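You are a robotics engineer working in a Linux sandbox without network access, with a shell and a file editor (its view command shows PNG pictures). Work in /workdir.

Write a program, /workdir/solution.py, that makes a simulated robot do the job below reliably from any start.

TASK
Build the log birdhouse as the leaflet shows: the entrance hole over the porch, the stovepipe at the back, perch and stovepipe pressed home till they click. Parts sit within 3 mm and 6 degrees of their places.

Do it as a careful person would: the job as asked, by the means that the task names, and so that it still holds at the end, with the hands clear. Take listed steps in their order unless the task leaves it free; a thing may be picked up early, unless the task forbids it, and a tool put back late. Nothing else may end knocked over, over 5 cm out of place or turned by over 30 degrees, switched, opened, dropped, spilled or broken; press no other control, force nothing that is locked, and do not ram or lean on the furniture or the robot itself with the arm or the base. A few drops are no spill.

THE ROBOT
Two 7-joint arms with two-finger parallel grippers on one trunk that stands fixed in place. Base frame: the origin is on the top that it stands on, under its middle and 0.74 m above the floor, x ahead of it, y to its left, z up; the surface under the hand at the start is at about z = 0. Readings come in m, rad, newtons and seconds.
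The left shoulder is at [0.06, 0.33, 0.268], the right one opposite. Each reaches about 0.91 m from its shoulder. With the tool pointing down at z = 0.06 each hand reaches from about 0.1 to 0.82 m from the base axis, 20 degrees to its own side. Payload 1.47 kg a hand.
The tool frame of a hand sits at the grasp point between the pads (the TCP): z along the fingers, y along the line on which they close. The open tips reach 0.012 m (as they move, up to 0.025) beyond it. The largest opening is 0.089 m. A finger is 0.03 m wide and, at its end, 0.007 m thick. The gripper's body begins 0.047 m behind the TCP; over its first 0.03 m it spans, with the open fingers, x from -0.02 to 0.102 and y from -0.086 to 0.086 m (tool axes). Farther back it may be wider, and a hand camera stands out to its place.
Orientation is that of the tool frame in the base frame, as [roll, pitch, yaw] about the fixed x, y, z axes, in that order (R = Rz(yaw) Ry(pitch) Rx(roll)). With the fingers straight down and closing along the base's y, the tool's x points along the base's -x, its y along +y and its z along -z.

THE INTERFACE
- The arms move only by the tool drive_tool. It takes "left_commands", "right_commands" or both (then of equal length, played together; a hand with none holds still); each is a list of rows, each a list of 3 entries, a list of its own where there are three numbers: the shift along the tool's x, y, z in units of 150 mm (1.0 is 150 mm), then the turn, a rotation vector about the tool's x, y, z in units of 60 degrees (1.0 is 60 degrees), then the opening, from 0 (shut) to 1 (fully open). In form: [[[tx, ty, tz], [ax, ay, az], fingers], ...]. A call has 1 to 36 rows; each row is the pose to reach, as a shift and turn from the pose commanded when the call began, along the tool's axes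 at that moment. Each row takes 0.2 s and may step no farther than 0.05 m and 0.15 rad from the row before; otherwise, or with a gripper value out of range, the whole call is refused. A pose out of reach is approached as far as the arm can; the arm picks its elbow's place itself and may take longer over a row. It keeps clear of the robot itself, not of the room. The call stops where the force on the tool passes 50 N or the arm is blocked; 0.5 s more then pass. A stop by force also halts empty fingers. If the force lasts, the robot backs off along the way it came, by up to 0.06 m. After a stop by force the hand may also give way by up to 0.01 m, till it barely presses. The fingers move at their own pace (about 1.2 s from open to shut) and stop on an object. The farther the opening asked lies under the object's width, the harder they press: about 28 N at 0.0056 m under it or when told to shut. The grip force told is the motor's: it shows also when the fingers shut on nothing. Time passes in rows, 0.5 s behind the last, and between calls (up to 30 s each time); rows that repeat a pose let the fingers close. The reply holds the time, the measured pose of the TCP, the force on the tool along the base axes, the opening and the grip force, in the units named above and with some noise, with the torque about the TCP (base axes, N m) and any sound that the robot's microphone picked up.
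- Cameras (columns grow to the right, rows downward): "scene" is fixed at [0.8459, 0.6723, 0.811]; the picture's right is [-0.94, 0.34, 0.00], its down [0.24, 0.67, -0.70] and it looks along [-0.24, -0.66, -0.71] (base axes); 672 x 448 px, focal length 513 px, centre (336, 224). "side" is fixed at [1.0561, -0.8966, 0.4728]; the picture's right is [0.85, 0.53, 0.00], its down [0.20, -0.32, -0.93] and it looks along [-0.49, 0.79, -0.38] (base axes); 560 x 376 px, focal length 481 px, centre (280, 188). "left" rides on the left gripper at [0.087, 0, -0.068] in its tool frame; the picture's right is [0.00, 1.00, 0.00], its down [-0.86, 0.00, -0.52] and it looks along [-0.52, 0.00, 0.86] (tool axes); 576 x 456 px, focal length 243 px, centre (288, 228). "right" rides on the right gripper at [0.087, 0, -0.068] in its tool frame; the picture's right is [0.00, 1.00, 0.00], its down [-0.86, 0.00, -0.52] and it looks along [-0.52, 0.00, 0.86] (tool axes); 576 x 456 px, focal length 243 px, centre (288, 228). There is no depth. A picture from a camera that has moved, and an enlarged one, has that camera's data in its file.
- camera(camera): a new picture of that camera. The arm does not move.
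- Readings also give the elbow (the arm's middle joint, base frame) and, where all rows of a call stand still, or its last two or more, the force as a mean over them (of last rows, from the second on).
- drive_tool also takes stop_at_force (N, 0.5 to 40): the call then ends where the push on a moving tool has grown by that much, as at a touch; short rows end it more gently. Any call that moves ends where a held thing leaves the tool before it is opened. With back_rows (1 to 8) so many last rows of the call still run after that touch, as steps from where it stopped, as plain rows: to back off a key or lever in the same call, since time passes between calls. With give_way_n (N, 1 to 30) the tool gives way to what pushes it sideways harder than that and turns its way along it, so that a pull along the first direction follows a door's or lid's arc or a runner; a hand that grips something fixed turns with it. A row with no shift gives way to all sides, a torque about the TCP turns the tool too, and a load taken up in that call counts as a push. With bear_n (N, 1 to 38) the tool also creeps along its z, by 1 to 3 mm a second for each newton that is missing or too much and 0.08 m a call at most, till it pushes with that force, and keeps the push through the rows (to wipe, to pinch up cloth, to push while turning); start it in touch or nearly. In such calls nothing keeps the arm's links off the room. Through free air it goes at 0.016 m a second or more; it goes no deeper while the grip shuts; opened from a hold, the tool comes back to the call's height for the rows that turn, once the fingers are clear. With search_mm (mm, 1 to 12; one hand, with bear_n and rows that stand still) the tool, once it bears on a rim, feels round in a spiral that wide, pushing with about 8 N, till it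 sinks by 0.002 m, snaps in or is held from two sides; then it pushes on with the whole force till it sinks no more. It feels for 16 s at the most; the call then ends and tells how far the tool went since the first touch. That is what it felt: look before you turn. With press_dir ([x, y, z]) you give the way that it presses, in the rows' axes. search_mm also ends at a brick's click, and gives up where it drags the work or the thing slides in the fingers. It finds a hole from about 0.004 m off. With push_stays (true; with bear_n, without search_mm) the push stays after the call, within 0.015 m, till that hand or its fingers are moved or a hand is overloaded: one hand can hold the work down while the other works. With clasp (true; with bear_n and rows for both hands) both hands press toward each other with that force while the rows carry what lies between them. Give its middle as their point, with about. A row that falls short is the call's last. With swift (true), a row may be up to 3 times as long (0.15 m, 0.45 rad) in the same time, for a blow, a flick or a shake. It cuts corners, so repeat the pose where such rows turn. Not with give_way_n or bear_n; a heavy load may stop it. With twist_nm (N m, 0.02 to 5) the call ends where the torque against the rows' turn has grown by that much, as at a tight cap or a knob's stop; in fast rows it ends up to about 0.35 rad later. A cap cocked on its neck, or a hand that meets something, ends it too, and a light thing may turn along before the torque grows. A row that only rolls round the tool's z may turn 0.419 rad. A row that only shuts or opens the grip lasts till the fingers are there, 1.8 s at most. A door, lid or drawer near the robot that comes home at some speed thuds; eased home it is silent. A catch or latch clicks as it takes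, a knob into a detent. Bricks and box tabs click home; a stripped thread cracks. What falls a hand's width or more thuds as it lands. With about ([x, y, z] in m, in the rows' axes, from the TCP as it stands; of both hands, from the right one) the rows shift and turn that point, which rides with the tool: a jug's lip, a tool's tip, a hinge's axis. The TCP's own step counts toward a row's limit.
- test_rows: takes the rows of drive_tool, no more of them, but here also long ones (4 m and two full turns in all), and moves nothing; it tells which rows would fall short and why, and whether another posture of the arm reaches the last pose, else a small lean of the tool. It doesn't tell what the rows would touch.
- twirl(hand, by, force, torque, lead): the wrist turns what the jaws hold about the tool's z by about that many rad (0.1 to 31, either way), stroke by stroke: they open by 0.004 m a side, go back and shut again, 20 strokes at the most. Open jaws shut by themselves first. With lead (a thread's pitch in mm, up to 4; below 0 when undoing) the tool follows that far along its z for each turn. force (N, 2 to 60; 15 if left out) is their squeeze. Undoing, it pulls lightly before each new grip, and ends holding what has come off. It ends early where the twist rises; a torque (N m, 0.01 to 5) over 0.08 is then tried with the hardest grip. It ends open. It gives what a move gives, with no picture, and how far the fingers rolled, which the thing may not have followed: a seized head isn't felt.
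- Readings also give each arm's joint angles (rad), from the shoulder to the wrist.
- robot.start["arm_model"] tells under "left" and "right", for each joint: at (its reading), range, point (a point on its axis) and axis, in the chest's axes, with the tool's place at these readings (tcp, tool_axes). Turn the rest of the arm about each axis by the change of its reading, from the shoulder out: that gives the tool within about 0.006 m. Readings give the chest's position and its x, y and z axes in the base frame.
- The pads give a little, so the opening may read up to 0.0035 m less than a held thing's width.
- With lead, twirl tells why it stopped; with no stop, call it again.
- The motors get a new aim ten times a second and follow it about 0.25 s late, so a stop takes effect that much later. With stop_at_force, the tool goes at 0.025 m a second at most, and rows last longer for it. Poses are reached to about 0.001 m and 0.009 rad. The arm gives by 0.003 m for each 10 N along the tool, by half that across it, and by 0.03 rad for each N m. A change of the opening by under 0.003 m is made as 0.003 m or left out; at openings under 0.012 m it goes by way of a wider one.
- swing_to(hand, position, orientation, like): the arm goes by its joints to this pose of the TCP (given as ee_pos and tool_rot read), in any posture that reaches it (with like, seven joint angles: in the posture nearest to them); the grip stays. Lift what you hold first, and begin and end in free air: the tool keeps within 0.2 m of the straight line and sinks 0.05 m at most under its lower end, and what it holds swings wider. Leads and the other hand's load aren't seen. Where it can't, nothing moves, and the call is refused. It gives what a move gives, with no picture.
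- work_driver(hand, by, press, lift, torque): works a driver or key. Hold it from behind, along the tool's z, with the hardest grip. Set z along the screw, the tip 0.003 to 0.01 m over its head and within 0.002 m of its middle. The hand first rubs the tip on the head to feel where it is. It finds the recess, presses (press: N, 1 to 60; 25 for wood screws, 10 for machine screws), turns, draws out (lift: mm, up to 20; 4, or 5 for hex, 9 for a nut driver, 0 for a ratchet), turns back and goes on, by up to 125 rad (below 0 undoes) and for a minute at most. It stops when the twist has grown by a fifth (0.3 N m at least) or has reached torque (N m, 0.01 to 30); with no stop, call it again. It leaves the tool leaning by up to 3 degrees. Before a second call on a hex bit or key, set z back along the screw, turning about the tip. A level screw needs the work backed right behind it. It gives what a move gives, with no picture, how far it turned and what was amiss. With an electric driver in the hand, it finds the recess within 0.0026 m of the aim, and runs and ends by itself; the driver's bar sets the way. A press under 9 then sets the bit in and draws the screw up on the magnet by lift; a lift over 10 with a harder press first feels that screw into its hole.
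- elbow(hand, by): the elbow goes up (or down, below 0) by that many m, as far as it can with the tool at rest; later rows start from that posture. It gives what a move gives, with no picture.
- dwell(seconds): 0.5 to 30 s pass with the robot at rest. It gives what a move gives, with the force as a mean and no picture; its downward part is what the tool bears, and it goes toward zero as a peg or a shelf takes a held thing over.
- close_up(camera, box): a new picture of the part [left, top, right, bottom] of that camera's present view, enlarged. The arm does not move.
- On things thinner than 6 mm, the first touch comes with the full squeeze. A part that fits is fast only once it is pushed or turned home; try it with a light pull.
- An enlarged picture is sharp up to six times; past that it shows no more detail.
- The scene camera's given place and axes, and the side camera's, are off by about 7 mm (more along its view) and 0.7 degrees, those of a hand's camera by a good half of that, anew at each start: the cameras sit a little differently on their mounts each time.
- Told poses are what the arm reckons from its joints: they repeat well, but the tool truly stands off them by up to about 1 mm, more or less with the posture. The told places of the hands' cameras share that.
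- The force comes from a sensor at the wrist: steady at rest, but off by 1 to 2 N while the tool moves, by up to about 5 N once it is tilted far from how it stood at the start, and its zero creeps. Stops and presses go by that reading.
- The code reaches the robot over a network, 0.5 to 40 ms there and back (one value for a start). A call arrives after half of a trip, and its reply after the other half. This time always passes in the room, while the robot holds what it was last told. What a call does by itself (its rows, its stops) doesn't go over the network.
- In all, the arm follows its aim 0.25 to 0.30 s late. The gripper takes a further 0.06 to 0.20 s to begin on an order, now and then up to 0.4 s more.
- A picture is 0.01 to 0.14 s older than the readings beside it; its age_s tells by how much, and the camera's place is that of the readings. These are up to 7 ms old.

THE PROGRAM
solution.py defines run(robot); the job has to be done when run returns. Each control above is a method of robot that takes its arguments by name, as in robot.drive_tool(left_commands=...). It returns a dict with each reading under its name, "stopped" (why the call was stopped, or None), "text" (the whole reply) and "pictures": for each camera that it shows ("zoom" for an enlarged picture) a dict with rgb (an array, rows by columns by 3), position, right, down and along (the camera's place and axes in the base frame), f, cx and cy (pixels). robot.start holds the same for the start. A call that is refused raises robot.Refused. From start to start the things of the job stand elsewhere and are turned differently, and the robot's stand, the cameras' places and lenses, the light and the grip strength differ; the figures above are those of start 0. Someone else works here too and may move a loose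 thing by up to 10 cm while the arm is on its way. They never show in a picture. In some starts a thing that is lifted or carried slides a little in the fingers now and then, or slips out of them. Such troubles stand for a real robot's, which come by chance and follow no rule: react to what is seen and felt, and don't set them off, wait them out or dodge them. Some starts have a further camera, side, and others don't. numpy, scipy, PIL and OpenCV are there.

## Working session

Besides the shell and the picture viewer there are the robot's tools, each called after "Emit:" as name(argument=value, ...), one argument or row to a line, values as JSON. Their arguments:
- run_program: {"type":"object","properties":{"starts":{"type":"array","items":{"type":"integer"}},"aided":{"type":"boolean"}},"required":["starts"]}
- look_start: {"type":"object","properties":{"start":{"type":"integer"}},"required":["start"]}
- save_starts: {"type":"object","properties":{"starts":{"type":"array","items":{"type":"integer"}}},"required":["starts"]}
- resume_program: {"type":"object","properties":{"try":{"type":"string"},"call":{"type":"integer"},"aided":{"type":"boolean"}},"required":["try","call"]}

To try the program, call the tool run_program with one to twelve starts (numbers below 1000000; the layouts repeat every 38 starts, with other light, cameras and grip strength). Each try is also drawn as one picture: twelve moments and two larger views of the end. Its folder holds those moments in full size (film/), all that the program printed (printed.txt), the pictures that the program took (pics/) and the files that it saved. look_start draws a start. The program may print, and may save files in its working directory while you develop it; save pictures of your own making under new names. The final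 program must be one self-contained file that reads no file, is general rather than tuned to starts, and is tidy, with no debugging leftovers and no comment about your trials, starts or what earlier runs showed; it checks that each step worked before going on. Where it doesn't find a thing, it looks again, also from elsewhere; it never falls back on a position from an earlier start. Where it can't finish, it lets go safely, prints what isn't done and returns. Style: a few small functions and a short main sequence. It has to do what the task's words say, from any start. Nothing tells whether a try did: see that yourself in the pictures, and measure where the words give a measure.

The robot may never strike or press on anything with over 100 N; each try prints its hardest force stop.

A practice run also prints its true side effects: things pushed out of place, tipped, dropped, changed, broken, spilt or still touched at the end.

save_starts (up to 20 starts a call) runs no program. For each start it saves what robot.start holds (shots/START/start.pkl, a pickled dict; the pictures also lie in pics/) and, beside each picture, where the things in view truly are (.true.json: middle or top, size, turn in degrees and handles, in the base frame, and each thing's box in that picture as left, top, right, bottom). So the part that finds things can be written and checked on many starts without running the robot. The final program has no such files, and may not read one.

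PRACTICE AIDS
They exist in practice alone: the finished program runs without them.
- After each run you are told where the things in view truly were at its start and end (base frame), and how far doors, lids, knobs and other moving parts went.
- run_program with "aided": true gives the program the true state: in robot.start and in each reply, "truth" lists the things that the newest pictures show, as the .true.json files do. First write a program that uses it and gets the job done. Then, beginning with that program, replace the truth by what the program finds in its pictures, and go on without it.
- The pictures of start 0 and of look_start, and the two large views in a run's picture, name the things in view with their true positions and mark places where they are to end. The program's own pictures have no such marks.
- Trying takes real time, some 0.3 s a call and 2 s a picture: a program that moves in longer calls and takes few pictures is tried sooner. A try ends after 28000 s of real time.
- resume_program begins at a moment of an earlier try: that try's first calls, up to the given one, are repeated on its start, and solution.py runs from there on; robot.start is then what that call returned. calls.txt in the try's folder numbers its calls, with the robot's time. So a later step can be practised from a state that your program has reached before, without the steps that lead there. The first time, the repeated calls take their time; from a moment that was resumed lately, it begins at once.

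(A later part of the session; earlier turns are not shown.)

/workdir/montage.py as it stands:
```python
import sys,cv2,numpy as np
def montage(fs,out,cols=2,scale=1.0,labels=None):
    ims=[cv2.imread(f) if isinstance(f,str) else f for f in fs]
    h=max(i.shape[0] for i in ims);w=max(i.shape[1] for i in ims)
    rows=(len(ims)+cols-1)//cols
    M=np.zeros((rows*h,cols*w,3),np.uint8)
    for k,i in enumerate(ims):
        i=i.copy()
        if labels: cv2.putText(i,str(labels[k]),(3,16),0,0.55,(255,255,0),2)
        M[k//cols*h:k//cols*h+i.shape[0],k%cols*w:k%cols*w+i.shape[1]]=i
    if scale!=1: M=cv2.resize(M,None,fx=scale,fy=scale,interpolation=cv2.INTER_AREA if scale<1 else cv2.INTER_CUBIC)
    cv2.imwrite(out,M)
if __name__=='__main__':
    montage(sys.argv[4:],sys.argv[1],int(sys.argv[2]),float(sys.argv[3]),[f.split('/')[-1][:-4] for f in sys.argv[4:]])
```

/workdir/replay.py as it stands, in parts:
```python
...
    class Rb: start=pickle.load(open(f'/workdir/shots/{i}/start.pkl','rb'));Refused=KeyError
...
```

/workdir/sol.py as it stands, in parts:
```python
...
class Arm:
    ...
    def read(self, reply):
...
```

```bash
cd /workdir && grep -n "left the tool\|snap\|click\|thud" runs/067_start128/calls.txt | cut -c1-260 | head; echo; grep -n "left the tool\|snap\|click\|thud" runs/067_start127/calls.txt | cut -c1-260 | head -20; echo; sed -n 1,3p runs/067_start127/calls.txt | cut -c1-400; cat sel.py pv.py; cat dev/resume.py dev/log.py; cat build.py
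```

```text
1 5.7 s swing_to
2 6.7 s drive_tool
3 9.9 s swing_to
exec(open('/workdir/replay.py').read().split("if __name__")[0])
F=call_files('runs/'+sys.argv[1]);ims=[]
for c in map(int,sys.argv[2].split(',')):
    im=cv2.resize(cv2.imread(F[c]),(432,342),interpolation=cv2.INTER_AREA);cv2.putText(im,str(c),(5,22),0,.7,(255,0,255),2);ims.append(im)
while len(ims)%4: ims.append(ims[0]*0)
cv2.imwrite('v/a.png',np.vstack([np.hstack(ims[i:i+4]) for i in range(0,len(ims),4)]))
import glob,cv2,numpy as np,sys
run=sys.argv[1];lo=int(sys.argv[2]);n=int(sys.argv[3]) if len(sys.argv)>3 else 9
cs=[int(l.split()[0]) for l in open(run+'/calls.txt') if l.split()[-1] in('camera','close_up')]
fs=sorted((f for f in glob.glob(run+'/pics/*.png') if not f.split('/')[-1].startswith('000')),key=lambda f:int(f.split('/')[-1].split('_')[0]))
ims=[]
for c in [c for c in cs if c>=lo][:n]:
    k=len(fs)-len(cs)+cs.index(c);im=cv2.resize(cv2.imread(fs[k]),(576,456))
    cv2.putText(im,str(c)+' '+fs[k].split('_')[-1][0],(8,28),0,.9,(255,0,255),2);ims.append(im)
while len(ims)%3: ims.append(ims[0]*0)
cv2.imwrite('/workdir/v/a.png',np.vstack([np.hstack(ims[i:i+3]) for i in range(0,len(ims),3)]))
import pickle
np.set_printoptions(precision=1,suppress=True,linewidth=170)
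def resumed(robot,f,i):
    s=pickle.load(open('/workdir/'+f,'rb'));now=robot.start
    class Rb:
        start=pickle.load(open(f'/workdir/shots/{i if i in(83,98) else i%38}/start.pkl','rb'));Refused=robot.Refused
    b=Bench(Rb);b.fixed=[Part(k,p) for k,p in s['fixed']];b.base=b.fixed[0];b.floor=ground(b.base)
    for k,p,pl in s['parts']:
        q=Part(k,p);q.placed=pl;b.parts.append(q)
    for a in b.arms:
        a.robot=robot
        a.leaflet_top=carry(b.fixed[1].pose,b.fixed[1].shape[0][0][2:4]);a.lens,a.offset,a.board_colour=s['arms'][a.name][:3]
        a.read(now);a.aim=a.tool;a.opening=a.gap
    b.working=next((a for a in b.arms if a.name==s['working']),None)
    return b
def shot(robot,point,name,half=110,cam='scene'):
    p=robot.camera(camera=cam)['pictures'][cam] if cam not in shot.c else shot.c[cam];shot.c[cam]=p
    d=np.array(point)/1000-p['position'];z=d@p['along'];u,v=p['cx']+p['f']*(d@p['right'])/z,p['cy']+p['f']*(d@p['down'])/z;h=half/1000/z*p['f']
    q=robot.close_up(camera=cam,box=[int(u-h*1.5),int(v-h),int(u+h*1.5),int(v+h)])['pictures']['zoom']
    cv2.imwrite(name+'.jpg',np.ascontiguousarray(q['rgb'][...,::-1]))
shot.c={}
import os,time,traceback,pickle
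np.set_printoptions(precision=1,suppress=True,linewidth=170)
_S={'n':0,'clock':0,'calls':0,'t0':time.time()}
_F=open('log.txt','w')
def _p(*a): print('%4d %4.0fs'%(_S['calls'],_S['clock']),*a,flush=True,file=_F)
def _draw(v,items,tag):
    im=v.rgb[...,::-1].astype(np.uint8).copy()
    for sh,T in items:
        for a in outline(v,sh,T):
            for p in a[2]: cv2.circle(im,tuple(np.round(p*16).astype(int).tolist()),9,(255,255,0),-1,cv2.LINE_AA,4)
    cv2.imwrite('d%04d_%s.jpg'%(_S['calls'],tag),im)
class _Rec:
    def __init__(s,robot): s.r=robot;s.start=robot.start;s.Refused=robot.Refused
    def __getattr__(s,k):
        def f(**kw):
            _S['calls']+=1
            try: r=getattr(s.r,k)(**kw)
            except s.Refused as e: _p('   stop: REFUSED',k,str(e)[:90]);raise
            _S['clock']=r.get('clock',_S['clock'])
            for key in r:
                if 'leant' in key: _p('   !!',key,r['left_joint angles' if 'left' in key else 'right_joint angles']);_S['leant']=_S.get('leant',0)+1
                if 'heard' in key: _p('   !!',key,r[key])
            if k in('swing_to','drive_tool') and 'bench' in _S and _S['bench'].working:
                a=_S['bench'].working;q=np.array(r[a.name+'_joint angles']);rm=a.room(a.chain(q[None])[2])[0]
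                if rm<1.08: _p('   room %.2f'%rm,q.tolist())
                if k=='swing_to' and np.abs(q-kw['like']).max()>.5: _p('   unlike',q.tolist(),np.round(kw['like'],2).tolist())
            if r.get('stopped') and 'as much as was asked' not in r['stopped']: _p('   stop:',r['stopped'][11:75])
            if k=='drive_tool' and 'out of reach' in r['text']: _p('   text:',' | '.join(l for l in r['text'].split('\n') if not l.startswith(('left_','right_','chest','clock')))[:500])
            return r
        return f
def _wrap(owner,name,after):
    get=(lambda:owner[name]) if isinstance(owner,dict) else (lambda:getattr(owner,name))
    f=get()
    def g(*a,**k):
        pre=after(None,None,*a,**k)
        try: r=f(*a,**k)
        except Trouble as e:
            after(pre or (),e,*a,**k);raise
        after(pre or (),r,*a,**k);return r
    owner.__setitem__(name,g) if isinstance(owner,dict) else setattr(owner,name,g)
def _pic(pre,r,arm):
    if pre is not None: _S['view']=r;_S.setdefault('views',[]).append((_S['calls'],arm.name,r.told,r.gap))
def _refine(pre,r,b,part,views):
    if pre is None: return (part.pose,)
    if _S.get('quiet'): return
    _p(' refine',part.kind,'sup %.2f'%support(part.shape,part.pose,views),untwist(inv(pre[0])@part.pose),'z %.1f roll %.0f'%(part.pose[2,3],roll(part.pose)));_draw(views[-1],[(part.shape,part.pose)],'refine')
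def _mg(pre,r,bench,move,*a):
    if pre is None: return (move.grasp,)
    if move.seat is not None and r is None and norm(move.part.pose[:2,3]-move.goal[:2,3])<6:
        B=_S['bench'].bed(move.part.kind);v=_S['view'];v.cover([p for p in _S['bench'].parts if p.placed and p is not B]+[move.part])
        T=align(B.shape,B.pose,[v],(1.5,1.5,.1,.1,.1,.5),(4,3,2));_p('  bed',(T-B.pose)[:2,3],len(marks(B.shape,T,[v])),'%.2f'%support(B.shape,T,[v]));v.cover([])
    v=_S['view'];_p(' inhand',r,'gap %.1f'%move.arm.gap,'sup %.2f'%support(move.part.shape,move.part.pose,[v]),'slip',untwist(pre[0]@inv(move.grasp)),'vs goal',move.goal is not None and untwist(inv(move.goal)@move.part.pose));_draw(v,[(move.part.shape,move.part.pose)],'hand')
def _feel(pre,r,arm,goal,*a,**k):
    if pre is not None: _p(' feel',a,'short %.1f'%r if not isinstance(r,Trouble) else r,arm.tool[:3,3]-goal[:3,3],'F',arm.force)
def _fetch(pre,r,b,m):
    if pre is None:
        T=m.part.pose@m.grasp;U=m.goal@m.grasp
        _p('FETCH' if m.seat is not None else 'DETOUR'+('-PASS' if m.sequel else ''),m.part.kind,m.arm.name,'w%.0f'%m.grip.width,'cost %.1f'%m.cost,'at',m.part.pose[:3,3],'to',m.goal[:3,3],'tilt %.0f/%.0f'%(np.degrees(np.arccos(np.clip(-T[2,2],-1,1))),np.degrees(np.arccos(np.clip(-U[2,2],-1,1)))),'G',m.grasp[:3,3],'open',m.opening,'real %.0f'%(time.time()-_S['t0']))
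    else: _p(' fetched',r,'gap %.1f'%m.arm.gap,'q3 %.2f'%m.arm.joints[2])
def _lose(pre,r,b,part):
    if pre is None: _p('LOSE',part.kind,part.pose[:3,3]);'view' in _S and _draw(_S['view'],[(part.shape,part.pose)],'lose')
def _fm(pre,r,b,*a):
    _S['quiet']=pre is None
    if pre is not None: _p('FOUND; missing',b.missing(),[(p.kind[:2],*p.pose[:3,3].round().astype(int).tolist(),round(roll(p.pose))) for p in b.parts if p not in pre])
    else: return list(b.parts)
def _rim(pre,r,g,views):
    if pre is not None: _p(' rim %.2f'%r,g.pose[:2,3])
def _install(pre,r,b,*a):
    if pre is None:
        _S['bench']=b
        pickle.dump(dict(base=b.base.pose,fixed=[(p.kind,p.pose) for p in b.fixed],parts=[(p.kind,p.pose,p.placed) for p in b.parts],working=b.working and b.working.name,
            arms={x.name:(x.lens,x.offset,x.board_colour,x.aim,x.opening,x.gap) for x in b.arms},views=_S['views']),open('state%04d.pkl'%_S['calls'],'wb'))
        _p('STEP',a[0]);_S['views']=_S['views'][-40:]
def _cs(pre,r,b,part):
    if pre is None: return (part.pose,)
    v=_S['view']
    r=align(part.shape,part.pose,[v],(1.5,)*6)
    _p(' seat',untwist(inv(pre[0])@r),'sup %.2f'%support(part.shape,r,[v]));_draw(v,[(part.shape,r)],'seat')
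def print(*a,_print=print,**k):
    if not k: _p('PRINT',*a)
    _print(*a,**k)
def _sl(pre,r,arm,goal,*a,**k):
    if pre is not None and TRACK: _p('  slide',arm.tool[:3,3]-goal[:3,3],untwist(arm.tool@inv(goal))[3:])
def _pr(pre,r,arm,*a,**k):
    a=[round(float(x),1) for x in a if np.ndim(x)==0]
    if pre is not None: _p(' press',a,r,arm.tool[:3,3],arm.force)
TRACK=0
_wrap(Arm,'slide',_sl);_wrap(Arm,'press',_pr);_wrap(Arm,'jiggle',_pr)
_G=globals();_wrap(_G,'check_seat',_cs)
_wrap(Arm,'picture',_pic);_wrap(Bench,'refine',_refine);_wrap(_G,'measure_grasp',_mg);_wrap(Arm,'feel',_feel);_wrap(_G,'fetch',_fetch);_wrap(Bench,'lose',_lose);_wrap(Bench,'find_missing',_fm);_wrap(_G,'entrance',_rim);_wrap(_G,'install',_install)
_run=run
def run(robot):
    try: _run(_Rec(robot))
    except Exception: traceback.print_exc(file=_F);print(traceback.format_exc()[-100:])
    print('END real %.0f'%(time.time()-_S['t0']),'leant',_S.get('leant',0))
def _rk(pre,r,b,s,paths):
    _p('PUSH' if pre is None else ' pushed',s.kind,s.pose[:3,3],'head %.0f roll %.0f'%(heading(s.pose),roll(s.pose)),len(paths),r)
_wrap(_G,'push',_rk)
import sys,glob
src=''.join(open(f).read() for f in sorted(glob.glob('/workdir/src/*.py')))
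open('/workdir/sol.py','w').write(src)
for t in sys.argv[1:]: src+='\n'+open(f'/workdir/dev/{t}.py').read()
open('/workdir/solution.py','w').write(src)
```

View /workdir/v/ends.png

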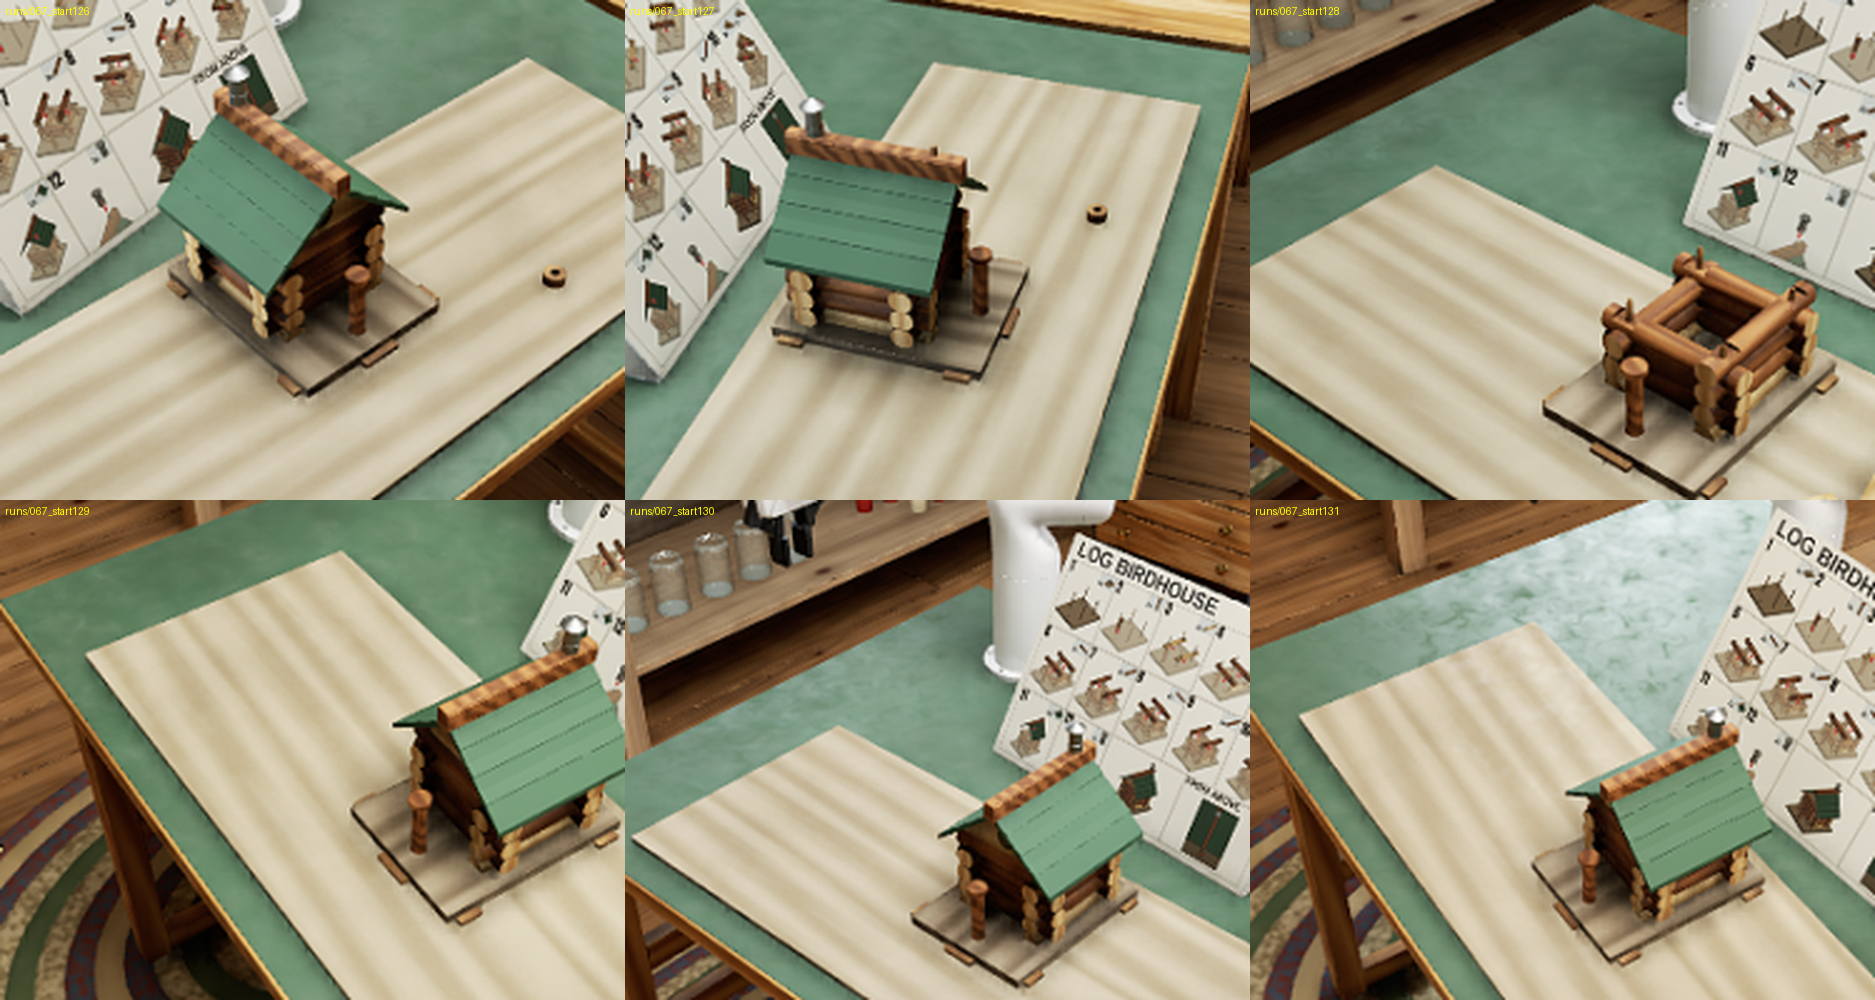

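```bash
cd /workdir && cat src/b_view.py src/b_zsearch.py src/b_zzfind.py
```

```text
# ---------------------------------------------------------------- fitting shapes to pictures

LENS = np.array([[0, -0.8557, -0.5174, 86.6], [1, 0, 0, 0], [0, -0.5174, 0.8557, -66.4], [0, 0, 0, 1]])


class View:
    """A picture from a hand's camera, with the pose that the tool had."""

    def __init__(self, picture, arm):
        axes = Rotation.from_matrix(np.transpose([picture[k] for k in ('right', 'down', 'along')]))
        self.told = frame(np.multiply(picture['position'], 1000), axes.as_matrix()) @ inv(LENS)
        self.arm, self.gap, self.tints = arm, arm.gap, None
        self.rgb = picture['rgb'].astype(np.float32)
        self.size = np.array(self.rgb.shape[1::-1])
        self.focus, self.centre = picture['f'], np.array([picture['cx'], picture['cy']]) - 0.5
        self.cover([])

    @property
    def tool(self):
        return shift(*self.arm.offset) @ self.told

    @property
    def camera(self):
        return self.tool @ self.arm.lens

    def project(self, points, camera=None):
        seen = carry(inv(self.camera if camera is None else camera), points)
        return seen[..., :2] / np.maximum(seen[..., 2:], 5) * self.focus + self.centre

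    def cover(self, parts):
        """Notes for each pixel how near the fingers or one of the given parts stand in front of it."""
        self.nearest = np.full(self.size[::-1], 1e4, np.float32)
        solids = [carry(part.pose, corners) for part in parts for corners, _ in part.shape]
        solids = [(norm(s.mean(0) - self.camera[:3, 3]), s) for s in solids]
        solids += [(0, carry(self.tool, corners)) for corners, _ in hand(self.gap)[:9]]
        for distance, corners in sorted(solids, key=lambda s: -s[0]):
            rim = cv2.convexHull(self.project(corners).clip(-3e4, 3e4).astype(np.int32))
            cv2.fillConvexPoly(self.nearest, rim, distance)
        self.nearest = cv2.erode(self.nearest, np.ones((5, 5)))

    def shows(self, points, slack=12):
        return pixels(self.nearest, self.project(points)) > norm(points - self.camera[:3, 3], axis=-1) - slack


def pixels(image, places):
    """The image's values at these places, and zero outside it."""
    places = places.astype(np.float32)
    values = cv2.remap(image, np.atleast_2d(places[..., 0]), np.atleast_2d(places[..., 1]), cv2.INTER_LINEAR)
    return values.reshape(places.shape[:-1] + image.shape[2:])


def facing(rim, eye):
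    """How squarely a hole in a shape's upper or lower side faces the eye."""
    return np.copysign(1, rim[0, 2]) * (eye[2] - rim[0, 2]) / norm(eye - rim[0])


def outline(view, shape, pose, step=4):
    """For each solid: its colour, points on its visible outline, their pixels and the outward normals there."""
    eye = carry(inv(pose), view.camera[None, :3, 3])[0]
    rims, found = [], []
    for corners, colour in shape:
        if colour == 'hole' and facing(corners, eye) < 0.6:
            continue
        places = view.project(carry(pose, corners))
        order = cv2.convexHull(places.astype(np.float32), returnPoints=False).ravel()
        order = np.r_[order, order[0]]
        sides = np.diff(places[order], axis=0)
        lengths = norm(sides, axis=1) + 1e-9
        normals = sides[:, ::-1] * (1, -1) / lengths[:, None]
        rims.append((colour, corners[order], lengths, normals, (places[order[1:]] * normals).sum(1)))
    for index, (colour, corners, lengths, normals, _) in enumerate(rims):
        ends = np.r_[0, np.cumsum(lengths)]
        stations = np.linspace(0, ends[-1], int(np.clip(ends[-1] / step, 12, 250)), endpoint=False) + 1e-3
        points = np.transpose([np.interp(stations, ends, corners[:, k]) for k in range(3)])
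        places = view.project(carry(pose, points))
        outward = normals[np.minimum(np.searchsorted(ends, stations), len(normals)) - 1]
        keep = ((places > 5) & (places < view.size - 6)).all(1)
        if colour != 'black':
            keep &= view.shows(carry(pose, points))
        for other, (its_colour, _, _, its_normals, bounds) in enumerate(rims):
            if other > index or (other < index and its_colour == colour):
                margin = 0.7 if other > index else -0.1
                keep &= ((places + outward * margin) @ its_normals.T - bounds).max(1) > (0 if other > index else 0.1)
        if keep.any():
            found.append((colour, points[keep], places[keep], outward[keep]))
    return found


# How a colour stands out from what lies behind it, as weights on the logarithms of red, green and blue.
CONTRAST = {'bark': (1, -1, 0), 'hole': (0, -0.3, 0), 'black': (0, -0.3, 0), 'pale': (0.5, 0.15, -0.5)}


def edges(view, colour, places, normals, reach):
    """How far along each normal the likeliest edge lies, and how strong it is."""
    steps = np.arange(-reach - 1.25, reach + 1.3, 0.5)
    rgb = pixels(view.rgb, places[:, None] + normals[:, None] * steps[:, None])
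    drop = np.log(rgb[:, :-3] + 20) - np.log(rgb[:, 3:] + 20)
    strength = norm(rgb[:, :-3] - rgb[:, 3:], axis=2)
    likely = norm(drop, axis=2)
    if colour in CONTRAST:
        likely = np.minimum(likely, 0.25 * likely + 4 * np.maximum(drop @ CONTRAST[colour], 0))
    offsets = (steps[3:] + steps[:-3]) / 2
    peaks = (strength[:, 1:-1] >= strength[:, :-2]) & (strength[:, 1:-1] >= strength[:, 2:])
    merit = likely[:, 1:-1] * peaks * np.exp(-0.5 * (offsets[1:-1] / reach) ** 2)
    rows, best = np.arange(len(places)), merit.argmax(1) + 1
    before, peak, after = (strength[rows, best + k] for k in (-1, 0, 1))
    fine = np.clip((after - before) / (4 * np.maximum(2 * peak - before - after, 1e-3)), -0.25, 0.25)
    return offsets[best] + fine, likely[rows, best] * peaks[rows, best - 1]


def matches(view, shape, pose, reach):
    """Outline points, the edge pixels found for them, their normals and weights; None if nothing is in view."""
    found = []
    for colour, points, places, normals in outline(view, shape, pose):
        offset, strength = edges(view, colour, places, normals, reach)
        found.append((points, places + normals * offset[:, None], normals, ramp(strength, 0.06, 0.25)))
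    return [np.concatenate(column) for column in zip(*found)] or None


def settle(scene, spread, reaches):
    """Finds the parameters, near zero by their spread, for which the outlines lie on the pictures' edges.

    scene(parameters) lists the outlines as (view, camera pose, shape, pose).
    """
    spread = np.array(spread, float)
    values = np.zeros(len(spread))
    for reach in reaches:
        found = [matches(view, shape, view.camera @ inv(camera) @ pose, reach)
                 for view, camera, shape, pose in scene(values)]
        if not any(found):
            break
        weights = np.concatenate([match[3] for match in found if match])

        def misses(trial):
            return np.concatenate([((view.project(carry(pose, match[0]), camera) - match[1]) * match[2]).sum(1)
                                   for (view, camera, _, pose), match in zip(scene(trial), found) if match])

        miss = misses(values)
        slopes = np.transpose([misses(values + step) - miss for step in np.eye(len(values)) * 0.01]) / 0.01
        change = np.zeros(len(values))
        for scale in (1, 0.5, 0.3, 0.2):
            trust = weights / (1 + ((miss + slopes @ change) / (scale * reach)) ** 2) / reach ** 2
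            change = -np.linalg.solve(slopes.T * trust @ slopes + np.diag(spread ** -2),
                                      slopes.T * trust @ miss + values / spread ** 2)
        values = values + change
    return values


def align(shape, pose, views, spread, reaches=(6, 4, 3, 2, 1.5), axes=np.eye(4)):
    """The pose near the given one that the views show; the spread is along and about these axes of the shape."""
    def moved(six):
        return pose @ axes @ twist(six) @ inv(axes)

    return moved(settle(lambda six: [(v, v.camera, shape, moved(six)) for v in views], spread, reaches))


def marks(shape, pose, views, colours=None):
    """For points on the shape's visible outline (of these colours), how surely each lies on an edge."""
    found = [np.zeros(0)]
    for view in views:
        for colour, _, places, normals in outline(view, shape, pose):
            if colours is None or colour in colours:
                offset, strength = edges(view, colour, places, normals, 2)
                found.append(ramp(strength, 0.05, 0.15) * (np.abs(offset) < 1.1))
    return np.concatenate(found)


def support(shape, pose, views):
    """The share of the shape's visible outline that lies on edges."""
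    found = marks(shape, pose, views)
    return found.sum() / max(len(found), 40)


def dark_holes(shape, pose, views):
    """How many times the views show a dark spot where the shape has a hole."""
    count = 0
    for view, rim in itertools.product(views, [rim for rim, colour in shape if colour == 'hole']):
        middle, eye = rim.mean(0), carry(inv(pose), view.camera[None, :3, 3])[0]
        if view.shows(carry(pose, middle[None]))[0] and facing(rim, eye) > 0.3:
            inner, outer = (pixels(view.rgb, view.project(carry(pose, middle + k * (rim - middle))))[:, 0] + 20
                            for k in (0.5, 1.6))
            count += ramp(np.percentile(outer, 30) / np.percentile(inner, 80), 1.15, 1.8)
    return count


def evidence(shape, pose, views):
    """How much speaks for this pose rather than against it; small features count double."""
    found = np.r_[marks(shape, pose, views), marks(shape, pose, views, ['hole', 'tip'])]
    return (found - 0.5).sum() + 15 * dark_holes(shape, pose, views)


# ---------------------------------------------------------------- searching pictures for parts

def hues(rgb):
    """Redness, yellowness and brightness."""
    red, green, blue = np.moveaxis(np.log(rgb + 12), -1, 0)
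    return np.stack([red - green, green - blue, green], -1)


def level(xs, ys, z):
    return np.stack(np.broadcast_arrays(xs[:, None], ys[None], float(z)), -1)


def board_colour(views):
    """The commonest hues in the middle of the table."""
    middle = level(np.arange(380, 700, 5), np.arange(-400, 400, 5), 10)
    return np.median(np.concatenate([hues(pixels(v.rgb, v.project(middle)))[v.shows(middle)] for v in views]), 0)


def tints(view):
    """How well each pixel fits each material, from 0 to 255, judged against the colour of the board."""
    red, yellow, light = np.moveaxis(hues(view.rgb) - view.arm.board_colour.astype(np.float32), -1, 0)
    bark, green = ramp(red, 0.06, 0.18), ramp(-red, 0.14, 0.24)
    fits = {'bark': bark, 'green': green, 'dark': ramp(-light, 0.5, 1.0),
            'plank': ramp(yellow - red, 0.03, 0.14) * (1 - green),
            'pale': ramp(light + yellow, -0.1, 0.5) * (1 - bark) * (1 - green),
            'spot': ramp(cv2.morphologyEx(light, cv2.MORPH_BLACKHAT, np.ones((11, 11))), 0.2, 0.6),
            'steel': ramp(-yellow - 0.25 * light, 0.1, 0.22) * ramp(red, 0.08, 0.02) * (1 - green)}
    return {material: np.uint8(255 * fit + 0.5) for material, fit in fits.items()}


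# Patches on and beside each part, mirrored in y: material, height over the table, weight, range of x, range of y.
PATCHES = {
    'base': [('bark', z, 0.15, (x - 3, x + 3), (45, 51)) for x in (-PIN, PIN) for z in (25, 45)]
            + [('dark', 20, 0.6, (97, 103), (0, 3)), ('bark', 20, -1, (70, 120), (8, 70)),
               ('bark', 20, -1, (-35, 35), (0, 70)), ('green', 20, -1, (-70, 120), (0, 70))],
    'leaflet': [('green', 0, -0.5, (-12, -2), (0, 208)), ('green', 0, 0.5, (2, 12), (0, 208)),
                ('green', 0, -0.3, (-40, -2), (185, 208)), ('green', 0, 0.3, (-40, 0), (214, 240))],
    'roof': [('bark', 94, 0.6, (-80, 80), (0, 6)), ('green', 50, 0.4, (-74, 74), (28, 50)),
             ('bark', 94, -0.5, (-100, 100), (18, 30)), ('bark', 94, -0.15, (90, 100), (0, 6)),
             ('bark', 94, -0.15, (-100, -90), (0, 6))],
    'gable': [('plank', 40, 0.4, (-54, 54), (0, 4)), ('plank', 70, 0.4, (-18, 18), (0, 4)),
              ('bark', 18, 0.4, (-68, 68), (6, 11)), ('plank', 70, -0.3, (30, 70), (0, 4)),
              ('plank', 70, -0.3, (-70, -30), (0, 4)), ('bark', 18, -0.25, (75, 83), (0, 8)),
              ('bark', 18, -0.25, (-83, -75), (0, 8))],
    'fallen gable': [('bark', 20, 0.5, (-8, 8), (0, 68)), ('plank', 20, 0.5, (14, 28), (16, 44)),
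                     ('plank', 18, 0.3, (44, 56), (0, 10)), ('plank', 18, -0.4, (46, 66), (38, 66)),
                     ('bark', 20, -0.3, (14, 28), (16, 44)), ('bark', 20, -0.3, (-19, -14), (0, 68))],
    'log': [('spot', 20, 0.25, (x - 2, x + 2), (0, 2)) for x in (-PIN, PIN)]
           + [('bark', 17, 1, (-68, 68), (0, 8)), ('bark', 17, -0.5, (-68, 68), (14, 19)),
              ('bark', 17, -0.3, (75, 83), (0, 8)), ('bark', 17, -0.3, (-83, -75), (0, 8))],
    'sill': [('spot', 14, 0.25, (x - 2, x + 2), (0, 2)) for x in (-PIN, PIN)]
            + [('pale', 14, 1.4, (-68, 68), (0, 8)), ('pale', 10, -0.8, (-68, 68), (13, 17)),
               ('pale', 12, -0.3, (73, 80), (0, 8)), ('pale', 12, -0.3, (-80, -73), (0, 8))],
    'perch': [('bark', 18, 0.8, (-4, 68), (0, 5)), ('bark', 19, 0.2, (63, 70), (6, 10)),
              ('bark', 18, -0.6, (-10, 55), (10, 14)), ('bark', 18, -0.15, (74, 80), (0, 8)),
              ('bark', 18, -0.15, (-20, -13), (0, 6))],
    'stovepipe': [('steel', 17, 1.2, (1, 31), (0, 6)), ('steel', 17, -0.6, (-10, 42), (14, 22)),
                  ('steel', 17, -0.4, (-14, -5), (0, 10)), ('steel', 17, -0.4, (40, 49), (0, 10))],
}
RESTING = {'base': 20, 'leaflet': 0, 'roof': 9, 'gable': 19.5, 'fallen gable': 20, 'log': 18, 'sill': 9, 'perch': 16,
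           'stovepipe': 16}
YAWS = {'base': range(0, 360, 4), 'leaflet': range(-40, 41, 2), 'roof': range(0, 180, 5), 'gable': range(0, 180, 5),
        'fallen gable': range(0, 360, 5), 'log': range(0, 180, 5), 'sill': range(0, 180, 5),
        'perch': range(0, 360, 10), 'stovepipe': range(0, 360, 15)}
TABLE = ((280, 750), (-570, 545))


def tint_maps(kind, views, xs, ys, lift):
    """Plans of the table, merged from the views, for each material and height in the part's patches."""
    maps = {}
    for z in {patch[1] for patch in PATCHES[kind]}:
        cells, weights = level(xs, ys, z + lift), 1e-12
        totals = {patch[0]: 0 for patch in PATCHES[kind] if patch[1] == z}
        for view in views:
            view.tints = view.tints or tints(view)
            places, weight = view.project(cells), norm(cells - view.camera[:3, 3], axis=-1) ** -4
            weight *= view.shows(cells, -1e3)
            totals = {tint: total + pixels(view.tints[tint], places) * weight for tint, total in totals.items()}
            weights += weight
        maps.update({(tint, z): np.float32(total / weights / 255) for tint, total in totals.items()})
    return maps


def likenesses(kind, maps, yaw, half):
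    """For each cell of the plans, how well the part's patches fit there when it is turned so."""
    stencils = {key: np.zeros((2 * half + 1, 2 * half + 1), np.float32) for key in maps}
    for tint, z, weight, along, across in PATCHES[kind]:
        patch = level(np.arange(*along) + 0.5, np.arange(*across) + 0.5, 0).reshape(-1, 3)
        cells = np.rint(carry(turn('z', yaw), np.r_[patch, patch * (1, -1, 1)]) / 2).astype(int) + half
        np.add.at(stencils[tint, z], (cells[:, 0], cells[:, 1]), weight / len(cells))
    return sum(cv2.filter2D(maps[key], -1, stencils[key], borderType=cv2.BORDER_CONSTANT) for key in maps)


def spots(kind, views, area, lift=0):
    """The poses on the table or so high over it, likeliest first, at which the views show the part's colours."""
    reach = max(abs(v) for patch in PATCHES[kind] for v in patch[3] + patch[4]) + 40
    xs, ys = (np.arange(low - reach, high + reach, 2.0) for low, high in area)
    maps, half = tint_maps(kind, views, xs, ys, lift), reach // 2
    best, best_yaw = np.full((len(xs), len(ys)), -9.0), np.zeros((len(xs), len(ys)))
    for yaw in YAWS[kind]:
        score = likenesses(kind, maps, yaw, half)
        best_yaw[score > best] = yaw
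        best = np.maximum(best, score)
    peaks = (best == cv2.dilate(best, np.ones((11, 11)))) & (best > 0.15)
    rows, columns = np.nonzero(peaks[half:-half, half:-half])
    found = sorted(zip(rows + half, columns + half), key=lambda cell: -best[cell])
    return [(best[i, j], shift(xs[i], ys[j], RESTING[kind] + lift) @ turn('z', best_yaw[i, j])) for i, j in found]


# How far each part may be from its first guess, along and about its own axes, and the ways that it may lie.
SPREAD = {'base': (6, 6, 4, 0.7, 0.7, 3), 'leaflet': (4, 4, 0.1, 0.1, 0.1, 3), 'roof': (6, 6, 5, 3, 3, 5),
          'gable': (5, 5, 4, 2, 2, 5), 'log': (5, 5, 5, 15, 3, 5), 'sill': (5, 5, 4, 10, 3, 5),
          'perch': (5, 5, 4, 0.01, 3, 8), 'stovepipe': (5, 5, 4, 0.01, 5, 15)}
LIES = {'base': [shift(z=z) for z in range(-21, 22, 7)],
        'log': [turn('x', roll) for roll in (0, 45, 90, -45)], 'roof': [np.eye(4), turn('z', 180)],
        'gable': [shift(y=y) for y in (-5, 0, 5)], 'perch': [turn('y', -2.7)],
        'stovepipe': [shift(16) @ turn('z', yaw) @ turn('y', -7.4) @ shift(-16) for yaw in (0, 180)],
        'fallen gable': [shift(y=y) @ turn('z', 90) @ turn('x', roll) for roll in (95, 65) for y in (0, 12, -12)]}
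NUDGES = [shift(), shift(7), shift(-7), turn('z', 7), turn('z', -7), shift(y=5), shift(y=-5)]


def fit(look, guess, views):
    """The part's pose near the guess that agrees best with the views."""
    kind = look.split()[-1]
    poses = [align(SHAPES[kind], guess @ lie, views, SPREAD[kind]) for lie in LIES.get(look, [np.eye(4)])]
    return max(poses, key=lambda pose: evidence(SHAPES[kind], pose, views))


def footprint(part):
    return cv2.convexHull(np.float32(carry(part.pose, np.concatenate([corners for corners, _ in part.shape]))[:, :2]))


def overlaps(part, others):
    own = footprint(part)
    return any(cv2.intersectConvexConvex(own, its)[0] > 0.35 * min(cv2.contourArea(own), cv2.contourArea(its))
               for its in map(footprint, others))


def best_views(views, point, count=4):
    """The nearest views that show the point."""
    showing = [view for view in views if view.shows(point[None], 30)[0]]
    return sorted(showing, key=lambda view: norm(view.camera[:3, 3] - point))[:count]


def overlooks(view, point):
    return view.camera[2, 3] - point[2] > 0.68 * norm(view.camera[:3, 3] - point)


def search(kinds, views, known, area=TABLE):
    """Parts of the listed kinds that lie flat and clear of the known ones, as far as the views show them."""
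    for view in views:
        view.cover(known)
    trials, found, kinds = [], [], list(kinds)
    for look, kind in [(look, look.split()[-1]) for look in PATCHES if look.split()[-1] in kinds]:
        fresh = ((likeness, guess) for likeness, guess in spots(look, views, area)
                 if any(overlooks(view, guess[:3, 3]) for view in best_views(views, guess[:3, 3]))
                 and not overlaps(Part(kind, guess @ LIES.get(look, [np.eye(4)])[0]), known))
        for rank, (likeness, guess) in enumerate(itertools.islice(fresh, kinds.count(kind) + 14)):
            near = best_views(views, guess[:3, 3])
            for nudge in NUDGES if rank < kinds.count(kind) + 2 else NUDGES[:1]:
                pose = fit(look, guess @ nudge, near)
                trials.append((likeness, support(SHAPES[kind], pose, near), Part(kind, pose)))
                if trials[-1][1] > 0.7:
                    break
    for _, agreement, part in sorted(trials, key=lambda trial: -trial[0] - trial[1]):
        if part.kind in kinds and agreement > 0.55 and not overlaps(part, known + found):
            found.append(part)
            kinds.remove(part.kind)
    return found


def tumbles(look):
    """The ways in which a part may slope and roll when it rests on others; the stovepipe may stand on its cap."""
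    slopes = both(12, 25, 38, 52) if look == 'log' else both(12, 25)
    rolls = [shift(z=5) @ turn('x', angle) @ shift(z=-5) for angle in range(0, 360, 60)]
    capped = [shift(16) @ turn('z', yaw) @ turn('y', 52.4) @ shift(-24) for yaw in range(0, 360, 60)]
    return [turn('x' if look == 'fallen gable' else 'y', slope) @ lie for slope in slopes
            for lie in (rolls if look == 'sill' else LIES[look])] + capped * (look == 'stovepipe')


def rummage(kind, views, known, floor, middle):
    """A part of this kind near the middle, if the views show one; it may lie on the known ones or lean on them."""
    for view in views:
        view.cover(known)
    area, shape = [(value - 140, value + 140) for value in middle[:2]], SHAPES[kind]
    heap, spread = relief(known), np.multiply(SPREAD[kind], (1, 1, 1.5, 2, 2, 1))
    tops, bottom, trials = np.maximum(floor, heap), -widen(-floor, 9), []

    def attempt(guesses):
        for guess in guesses:
            near = best_views(views, guess[:3, 3])
            pose = align(shape, guess, near, spread, (8, 6, 4, 3, 2, 1.5))
            points = carry(pose, part_skin(kind, 2.5))
            over, sunk = (points[:, 2] - tops[cells_of(points)]).min(), (bottom[cells_of(points)] - points[:, 2]).max()
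            if over < 6 and sunk < 4 and not buried(kind, pose, heap):
                agreement = support(shape, pose, near) + 0.02 * dark_holes(shape, pose, near)
                trials.append((evidence(shape, pose, near), agreement, pose))
        return max(trials, key=lambda trial: trial[0], default=(0, 0, None))[1:]

    starts = [(likeness, guess, look) for look in PATCHES if look.split()[-1] == kind
              for lift in range(0, 100, 12) for likeness, guess in spots(look, views, area, lift)[:3]]
    agreement, pose = 0, None
    for rank, (_, guess, look) in enumerate(sorted(starts, key=lambda start: -start[0])[:14]):
        if agreement < 0.8 or rank < 3:
            agreement, pose = attempt(guess @ tumble for tumble in tumbles(look))
    if agreement > 0.45:
        agreement, pose = attempt([pose @ shift(x) for x in both(6, 12, 20, 30)])
    return Part(kind, pose) if agreement > 0.6 else None
```

```bash
cd /workdir && cat replay.py; awk '$2>1225 && $2<1420 {printf "%s:%s:%s  ", $1,$2,substr($4,1,3)}' runs/067_start127/calls.txt; echo; ls runs/067_start127/pics | sed -n 1,8p
```

```text
"""Offline replay of get_to_know from a clean run's pictures."""
exec(open('/workdir/dv.py').read())
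def files(run): return sorted((f for f in glob.glob(run+'/pics/*.png') if not f.split('/')[-1].startswith('000')),key=lambda f:int(f.split('/')[-1].split('_')[0]))
def viewof(f,arm,gap=None):
    d=json.load(open(f[:-4]+'.json'));d['rgb']=cv2.imread(f)[...,::-1]
    if gap: arm.gap=gap
    return View(d,arm)
def replay(run,i):
    class Rb: start=pickle.load(open(f'/workdir/shots/{i}/start.pkl','rb'));Refused=KeyError
    b=Bench(Rb);it=iter(files(run));A={a.name:a for a in b.arms}
    def look(*a,**k):
        f=next(it);return viewof(f,A[f.split('_')[-1][:-4]])
    b.look=look;b.park=lambda:None
    for a in b.arms: a.close_up=lambda v,p,a=a:viewof(next(it),a)
    get_to_know(b);return b
def call_files(run):
    cs=[int(l.split()[0]) for l in open(run+'/calls.txt') if l.split()[-1] in('camera','close_up')];fs=files(run)
    return dict(zip(cs,fs[len(fs)-len(cs):]))
if __name__=='__main__':
    t=time.time();b=replay(sys.argv[1],int(sys.argv[2]));print('t %.0f'%(time.time()-t),'hwm',kb('VmHWM'),'rss',kb('VmRSS'),b.missing())
    for p in b.parts: print(p.kind,p.pose[:3,3],round(heading(p.pose)))
    pickle.dump(dict(base=b.base.pose,fixed=[(p.kind,p.pose) for p in b.fixed],parts=[(p.kind,p.pose,p.placed) for p in b.parts],working='left',arms={x.name:(x.lens,x.offset,x.board_colour) for x in b.arms}),open('/tmp/replay.pkl','wb'))
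746:1225.9:dri  747:1227.4:dri  748:1228.5:dri  749:1228.5:cam  750:1229.4:dri  751:1231.3:swi  752:1233.0:dri  753:1233.0:cam  754:1235.9:swi  755:1236.9:dri  756:1236.9:cam  757:1239.2:swi  758:1240.5:dri  759:1240.6:cam  760:1242.7:dri  761:1244.2:dri  762:1245.4:dri  763:1247.1:dri  764:1247.2:cam  765:1248.8:dri  766:1251.1:swi  767:1252.9:dri  768:1252.9:cam  769:1254.6:dri  770:1254.6:cam  771:1256.1:dri  772:1256.2:cam  773:1257.7:dri  774:1258.8:dri  775:1261.4:dri  776:1262.9:dri  777:1264.0:dri  778:1264.0:cam  779:1269.5:swi  780:1271.5:swi  781:1273.4:dri  782:1273.5:cam  783:1274.9:dri  784:1274.9:cam  785:1277.0:dri  786:1278.5:dri  787:1279.7:dri  788:1281.4:dri  789:1281.4:cam  790:1282.4:dri  791:1284.5:swi  792:1287.2:swi  793:1288.2:dri  794:1288.2:cam  795:1289.5:dri  796:1289.6:cam  797:1290.9:dri  798:1291.9:dri  799:1294.4:dri  800:1295.4:dri  801:1296.5:dri  802:1297.4:dri  803:1300.0:swi  804:1301.6:dri  805:1302.7:dri  806:1306.8:dri  807:1308.3:dri  808:1309.9:dri  809:1311.4:dri  810:1313.0:dri  811:1314.5:dri  812:1316.1:dri  813:1317.2:dri  814:1318.2:swi  815:1319.2:dri  816:1320.3:dri  817:1324.9:dri  818:1326.8:dri  819:1328.2:dri  820:1330.3:swi  821:1332.1:swi  822:1333.0:dri  823:1335.1:swi  824:1337.1:swi  825:1338.8:dri  826:1338.8:cam  827:1341.2:swi  828:1342.1:dri  829:1342.2:cam  830:1344.6:swi  831:1345.6:dri  832:1345.6:cam  833:1350.3:swi  834:1351.2:dri  835:1351.3:cam  836:1365.7:swi  837:1367.8:swi  838:1369.5:dri  839:1371.6:swi  840:1373.4:swi  841:1374.3:dri  842:1375.7:dri  843:1375.7:cam  844:1378.0:dri  845:1379.3:dri  846:1381.5:dri  847:1383.0:dri  848:1383.9:dri  849:1385.1:dri  850:1386.9:swi  851:1387.8:dri  852:1387.8:cam  853:1390.2:swi  854:1391.2:dri  855:1391.2:cam  856:1396.0:swi  857:1396.9:dri  858:1396.9:cam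  859:1398.5:swi  860:1399.5:dri  861:1399.5:cam  862:1412.3:dri  863:1413.9:swi  864:1415.4:swi  865:1416.4:dri  866:1418.1:dri  867:1418.2:cam  
000_left.json
000_left.png
000_right.json
000_right.png
000_scene.json
000_scene.png
000_side.json
000_side.png
```

Emit:
save_starts(
  starts=[127,128],
)

```text
shots/127: start.pkl, pics/000_scene.true.json, pics/000_right.true.json, pics/000_left.true.json, pics/000_side.true.json
shots/128: start.pkl, pics/000_scene.true.json, pics/000_right.true.json, pics/000_left.true.json, pics/000_side.true.json
```

```bash
cd /workdir && python3 - <<'E'
exec(open('/workdir/replay.py').read().split("if __name__")[0])
F=call_files('runs/067_start127');ims=[]
for c in (753,756,759,764,768,772):
    im=cv2.imread(F[c]);cv2.putText(im,str(c),(5,22),0,.7,(255,0,255),2);ims.append(im)
cv2.imwrite('v/a.png',np.vstack([np.hstack(ims[i:i+3]) for i in range(0,len(ims),3)]))
E
cat dv.py
```

```text
import pickle,glob,time,json,sys
from montage import montage
exec(open('/workdir/sol.py').read())
np.set_printoptions(precision=2,suppress=True,linewidth=170)
def data(i):
    f=sorted(glob.glob(f'/workdir/runs/*_start{i}/views.pkl'))[0]
    yb,out=pickle.load(open(f,'rb'))
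    class Rb: start=pickle.load(open(f'/workdir/shots/{i}/start.pkl','rb'))
    arms={n:Arm(Rb,n) for n in('left','right')};V={}
    for n,tag,gap,pic,tool in out:
        arms[n].gap=gap;v=View(pic,arms[n]);v.read=tool;V.setdefault((n,tag),[]).append(v)
    return yb,arms,V
def truth(i):
    d=json.load(open(f'/workdir/shots/{i}/pics/000_scene.true.json'));return d['things'] if isinstance(d,dict) else d
def bgr(v): return v.rgb[...,::-1].astype(np.uint8).copy()
def draw(v,items,crop=None,im=None):
    im=bgr(v) if im is None else im
    P=[a[2] for sh,T in items for a in outline(v,sh,T)]
    if not P: return im if not crop else cv2.resize(im,(crop,crop))
    P=np.concatenate(P)
    if crop:
        c=(P.max(0)+P.min(0))/2;k=min(6,crop/((P.max(0)-P.min(0)).max()+30))
        im=cv2.warpAffine(im,np.array([[k,0,crop/2-k*c[0]],[0,k,crop/2-k*c[1]]]),(crop,crop),flags=cv2.INTER_CUBIC);P=(P-c)*k+crop/2
    for p in P: cv2.circle(im,tuple(np.round(p*16).astype(int).tolist()),10,(255,255,0),-1,cv2.LINE_AA,4)
    return im
STARTS=(0,2,3,4,7,8,9,11,15,16,18)
def calibrated(i):
    yb,arms,V=data(i);base=None
    for n,a in arms.items():
        a.board_colour=board_colour(V[n,'survey'])
        B=align(SHAPES['base'],shift(465,yb,20),V[n,'calib'][:1],(6,6,.1,.1,.1,3),(8,6,4,3,2))
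        def scene(p): return [(v,v.tool@a.lens@twist(p[:6]),SHAPES['base'],B@twist(p[6:])) for v in V[n,'calibz']]
        p=settle(scene,[4,4,5,.6,.6,.6,5,5,.1,.1,.1,2],(24,16,10,6,4,3,2,2))
        a.lens=a.lens@twist(p[:6]);B=B@twist(p[6:])
        if base is None: base=B
        a.offset=base[:3,3]-B[:3,3]
    for vs in V.values():
        for v in vs: v.cover([])
    return base,arms,V
def tpose(t):
    return np.array(t['centre'])*1000,t['yaw'],t['tilt']
def load_state(f,i):
    s=pickle.load(open(f,'rb'))
    class Rb: start=pickle.load(open(f'/workdir/shots/{i if i in(83,98) else i%38}/start.pkl','rb'));Refused=KeyError
    b=Bench(Rb);b.fixed=[Part(k,p) for k,p in s['fixed']];b.base=b.fixed[0];b.floor=ground(b.base)
    for k,p,pl in s['parts']:
        q=Part(k,p);q.placed=pl;b.parts.append(q)
    for a in b.arms:
        a.leaflet_top=carry(b.fixed[1].pose,b.fixed[1].shape[0][0][2:4]);a.lens,a.offset,a.board_colour=s['arms'][a.name][:3]
    return b

def run_views(run,b):
    """call number -> View, for the pictures up to the last state file"""
    s=pickle.load(open(sorted(glob.glob(run+'/state*.pkl'))[-1],'rb'));out={};A={a.name:a for a in b.arms}
    for f in glob.glob(run+'/pics/*_left.json')+glob.glob(run+'/pics/*_right.json'):
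        d=json.load(open(f));n=f.split('_')[-1][:-5];d['rgb']=np.zeros((456,576,3),np.uint8)
        t=View(d,A[n]).told
        for c,nm,told,gap in s['views']:
            if nm==n and c not in out and np.abs(told-t).max()<1e-3:
                d['rgb']=cv2.imread(f[:-5]+'.png')[...,::-1];A[n].gap=gap;out[c]=View(d,A[n]);break
    return out
def pic_view(run,b,call,gap=25):
    """the View taken at this call (numbered as in log.txt of a whole run)"""
    cs=[int(l.split()[0]) for l in open(run+'/calls.txt') if l.split()[-1] in('camera','close_up')]
    fs=sorted((f for f in glob.glob(run+'/pics/*.json') if not f.split('/')[-1].startswith('000')),key=lambda f:int(f.split('/')[-1].split('_')[0]))
    f=fs[len(fs)-len(cs)+cs.index(call)];d=json.load(open(f));d['rgb']=cv2.imread(f[:-5]+'.png')[...,::-1]
    a=b.arms[f.endswith('right.json')];a.gap=gap;return View(d,a)
def last_state(run): return load_state(sorted(glob.glob(run+'/state*'))[-1],int(run.split('start')[-1]))
def load_case(f):
    s=pickle.load(open(f,'rb'));b=load_state(f,int(f.split('start')[-1].split('/')[0]));A={a.name:a for a in b.arms};V=[]
    b.lost=[Part(k,p) for k,p in s['lost']]
    for n,told,gap,focus,centre,png in s['shots']:
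        v=View.__new__(View);v.told,v.arm,v.gap,v.focus,v.centre=told,A[n],gap,focus,centre
        v.rgb=cv2.imdecode(png,1).astype(np.float32);v.size=np.array(v.rgb.shape[1::-1]);v.cover([]);V.append(v)
    return b,V,s
def centre(p):
    s=part_skin(p.kind,9);return carry(p.pose,((s.max(0)+s.min(0))/2)[None])[0]
def crop_at(v,P,items=(),k=2.2,n=360):
    c=v.project(np.array([P],float))[0];M=np.array([[k,0,n/2-k*c[0]],[0,k,n/2-k*c[1]]])
    im=cv2.warpAffine(bgr(v),M,(n,n),flags=cv2.INTER_CUBIC)
    for (sh,T),col in zip(items,[(255,255,0),(255,0,255),(0,255,0),(0,0,255)]):
        for a in outline(v,sh,T):
            for p in a[2]: cv2.circle(im,tuple(np.round(((p-c)*k+n/2)*16).astype(int).tolist()),10,col,-1,cv2.LINE_AA,4)
    return im
def sheet(ims,w,f='v/a.png'):
    ims=list(ims)
    while len(ims)%w: ims.append(ims[0]*0)
    cv2.imwrite('/workdir/'+f,np.vstack([np.hstack(ims[i:i+w]) for i in range(0,len(ims),w)]))
```

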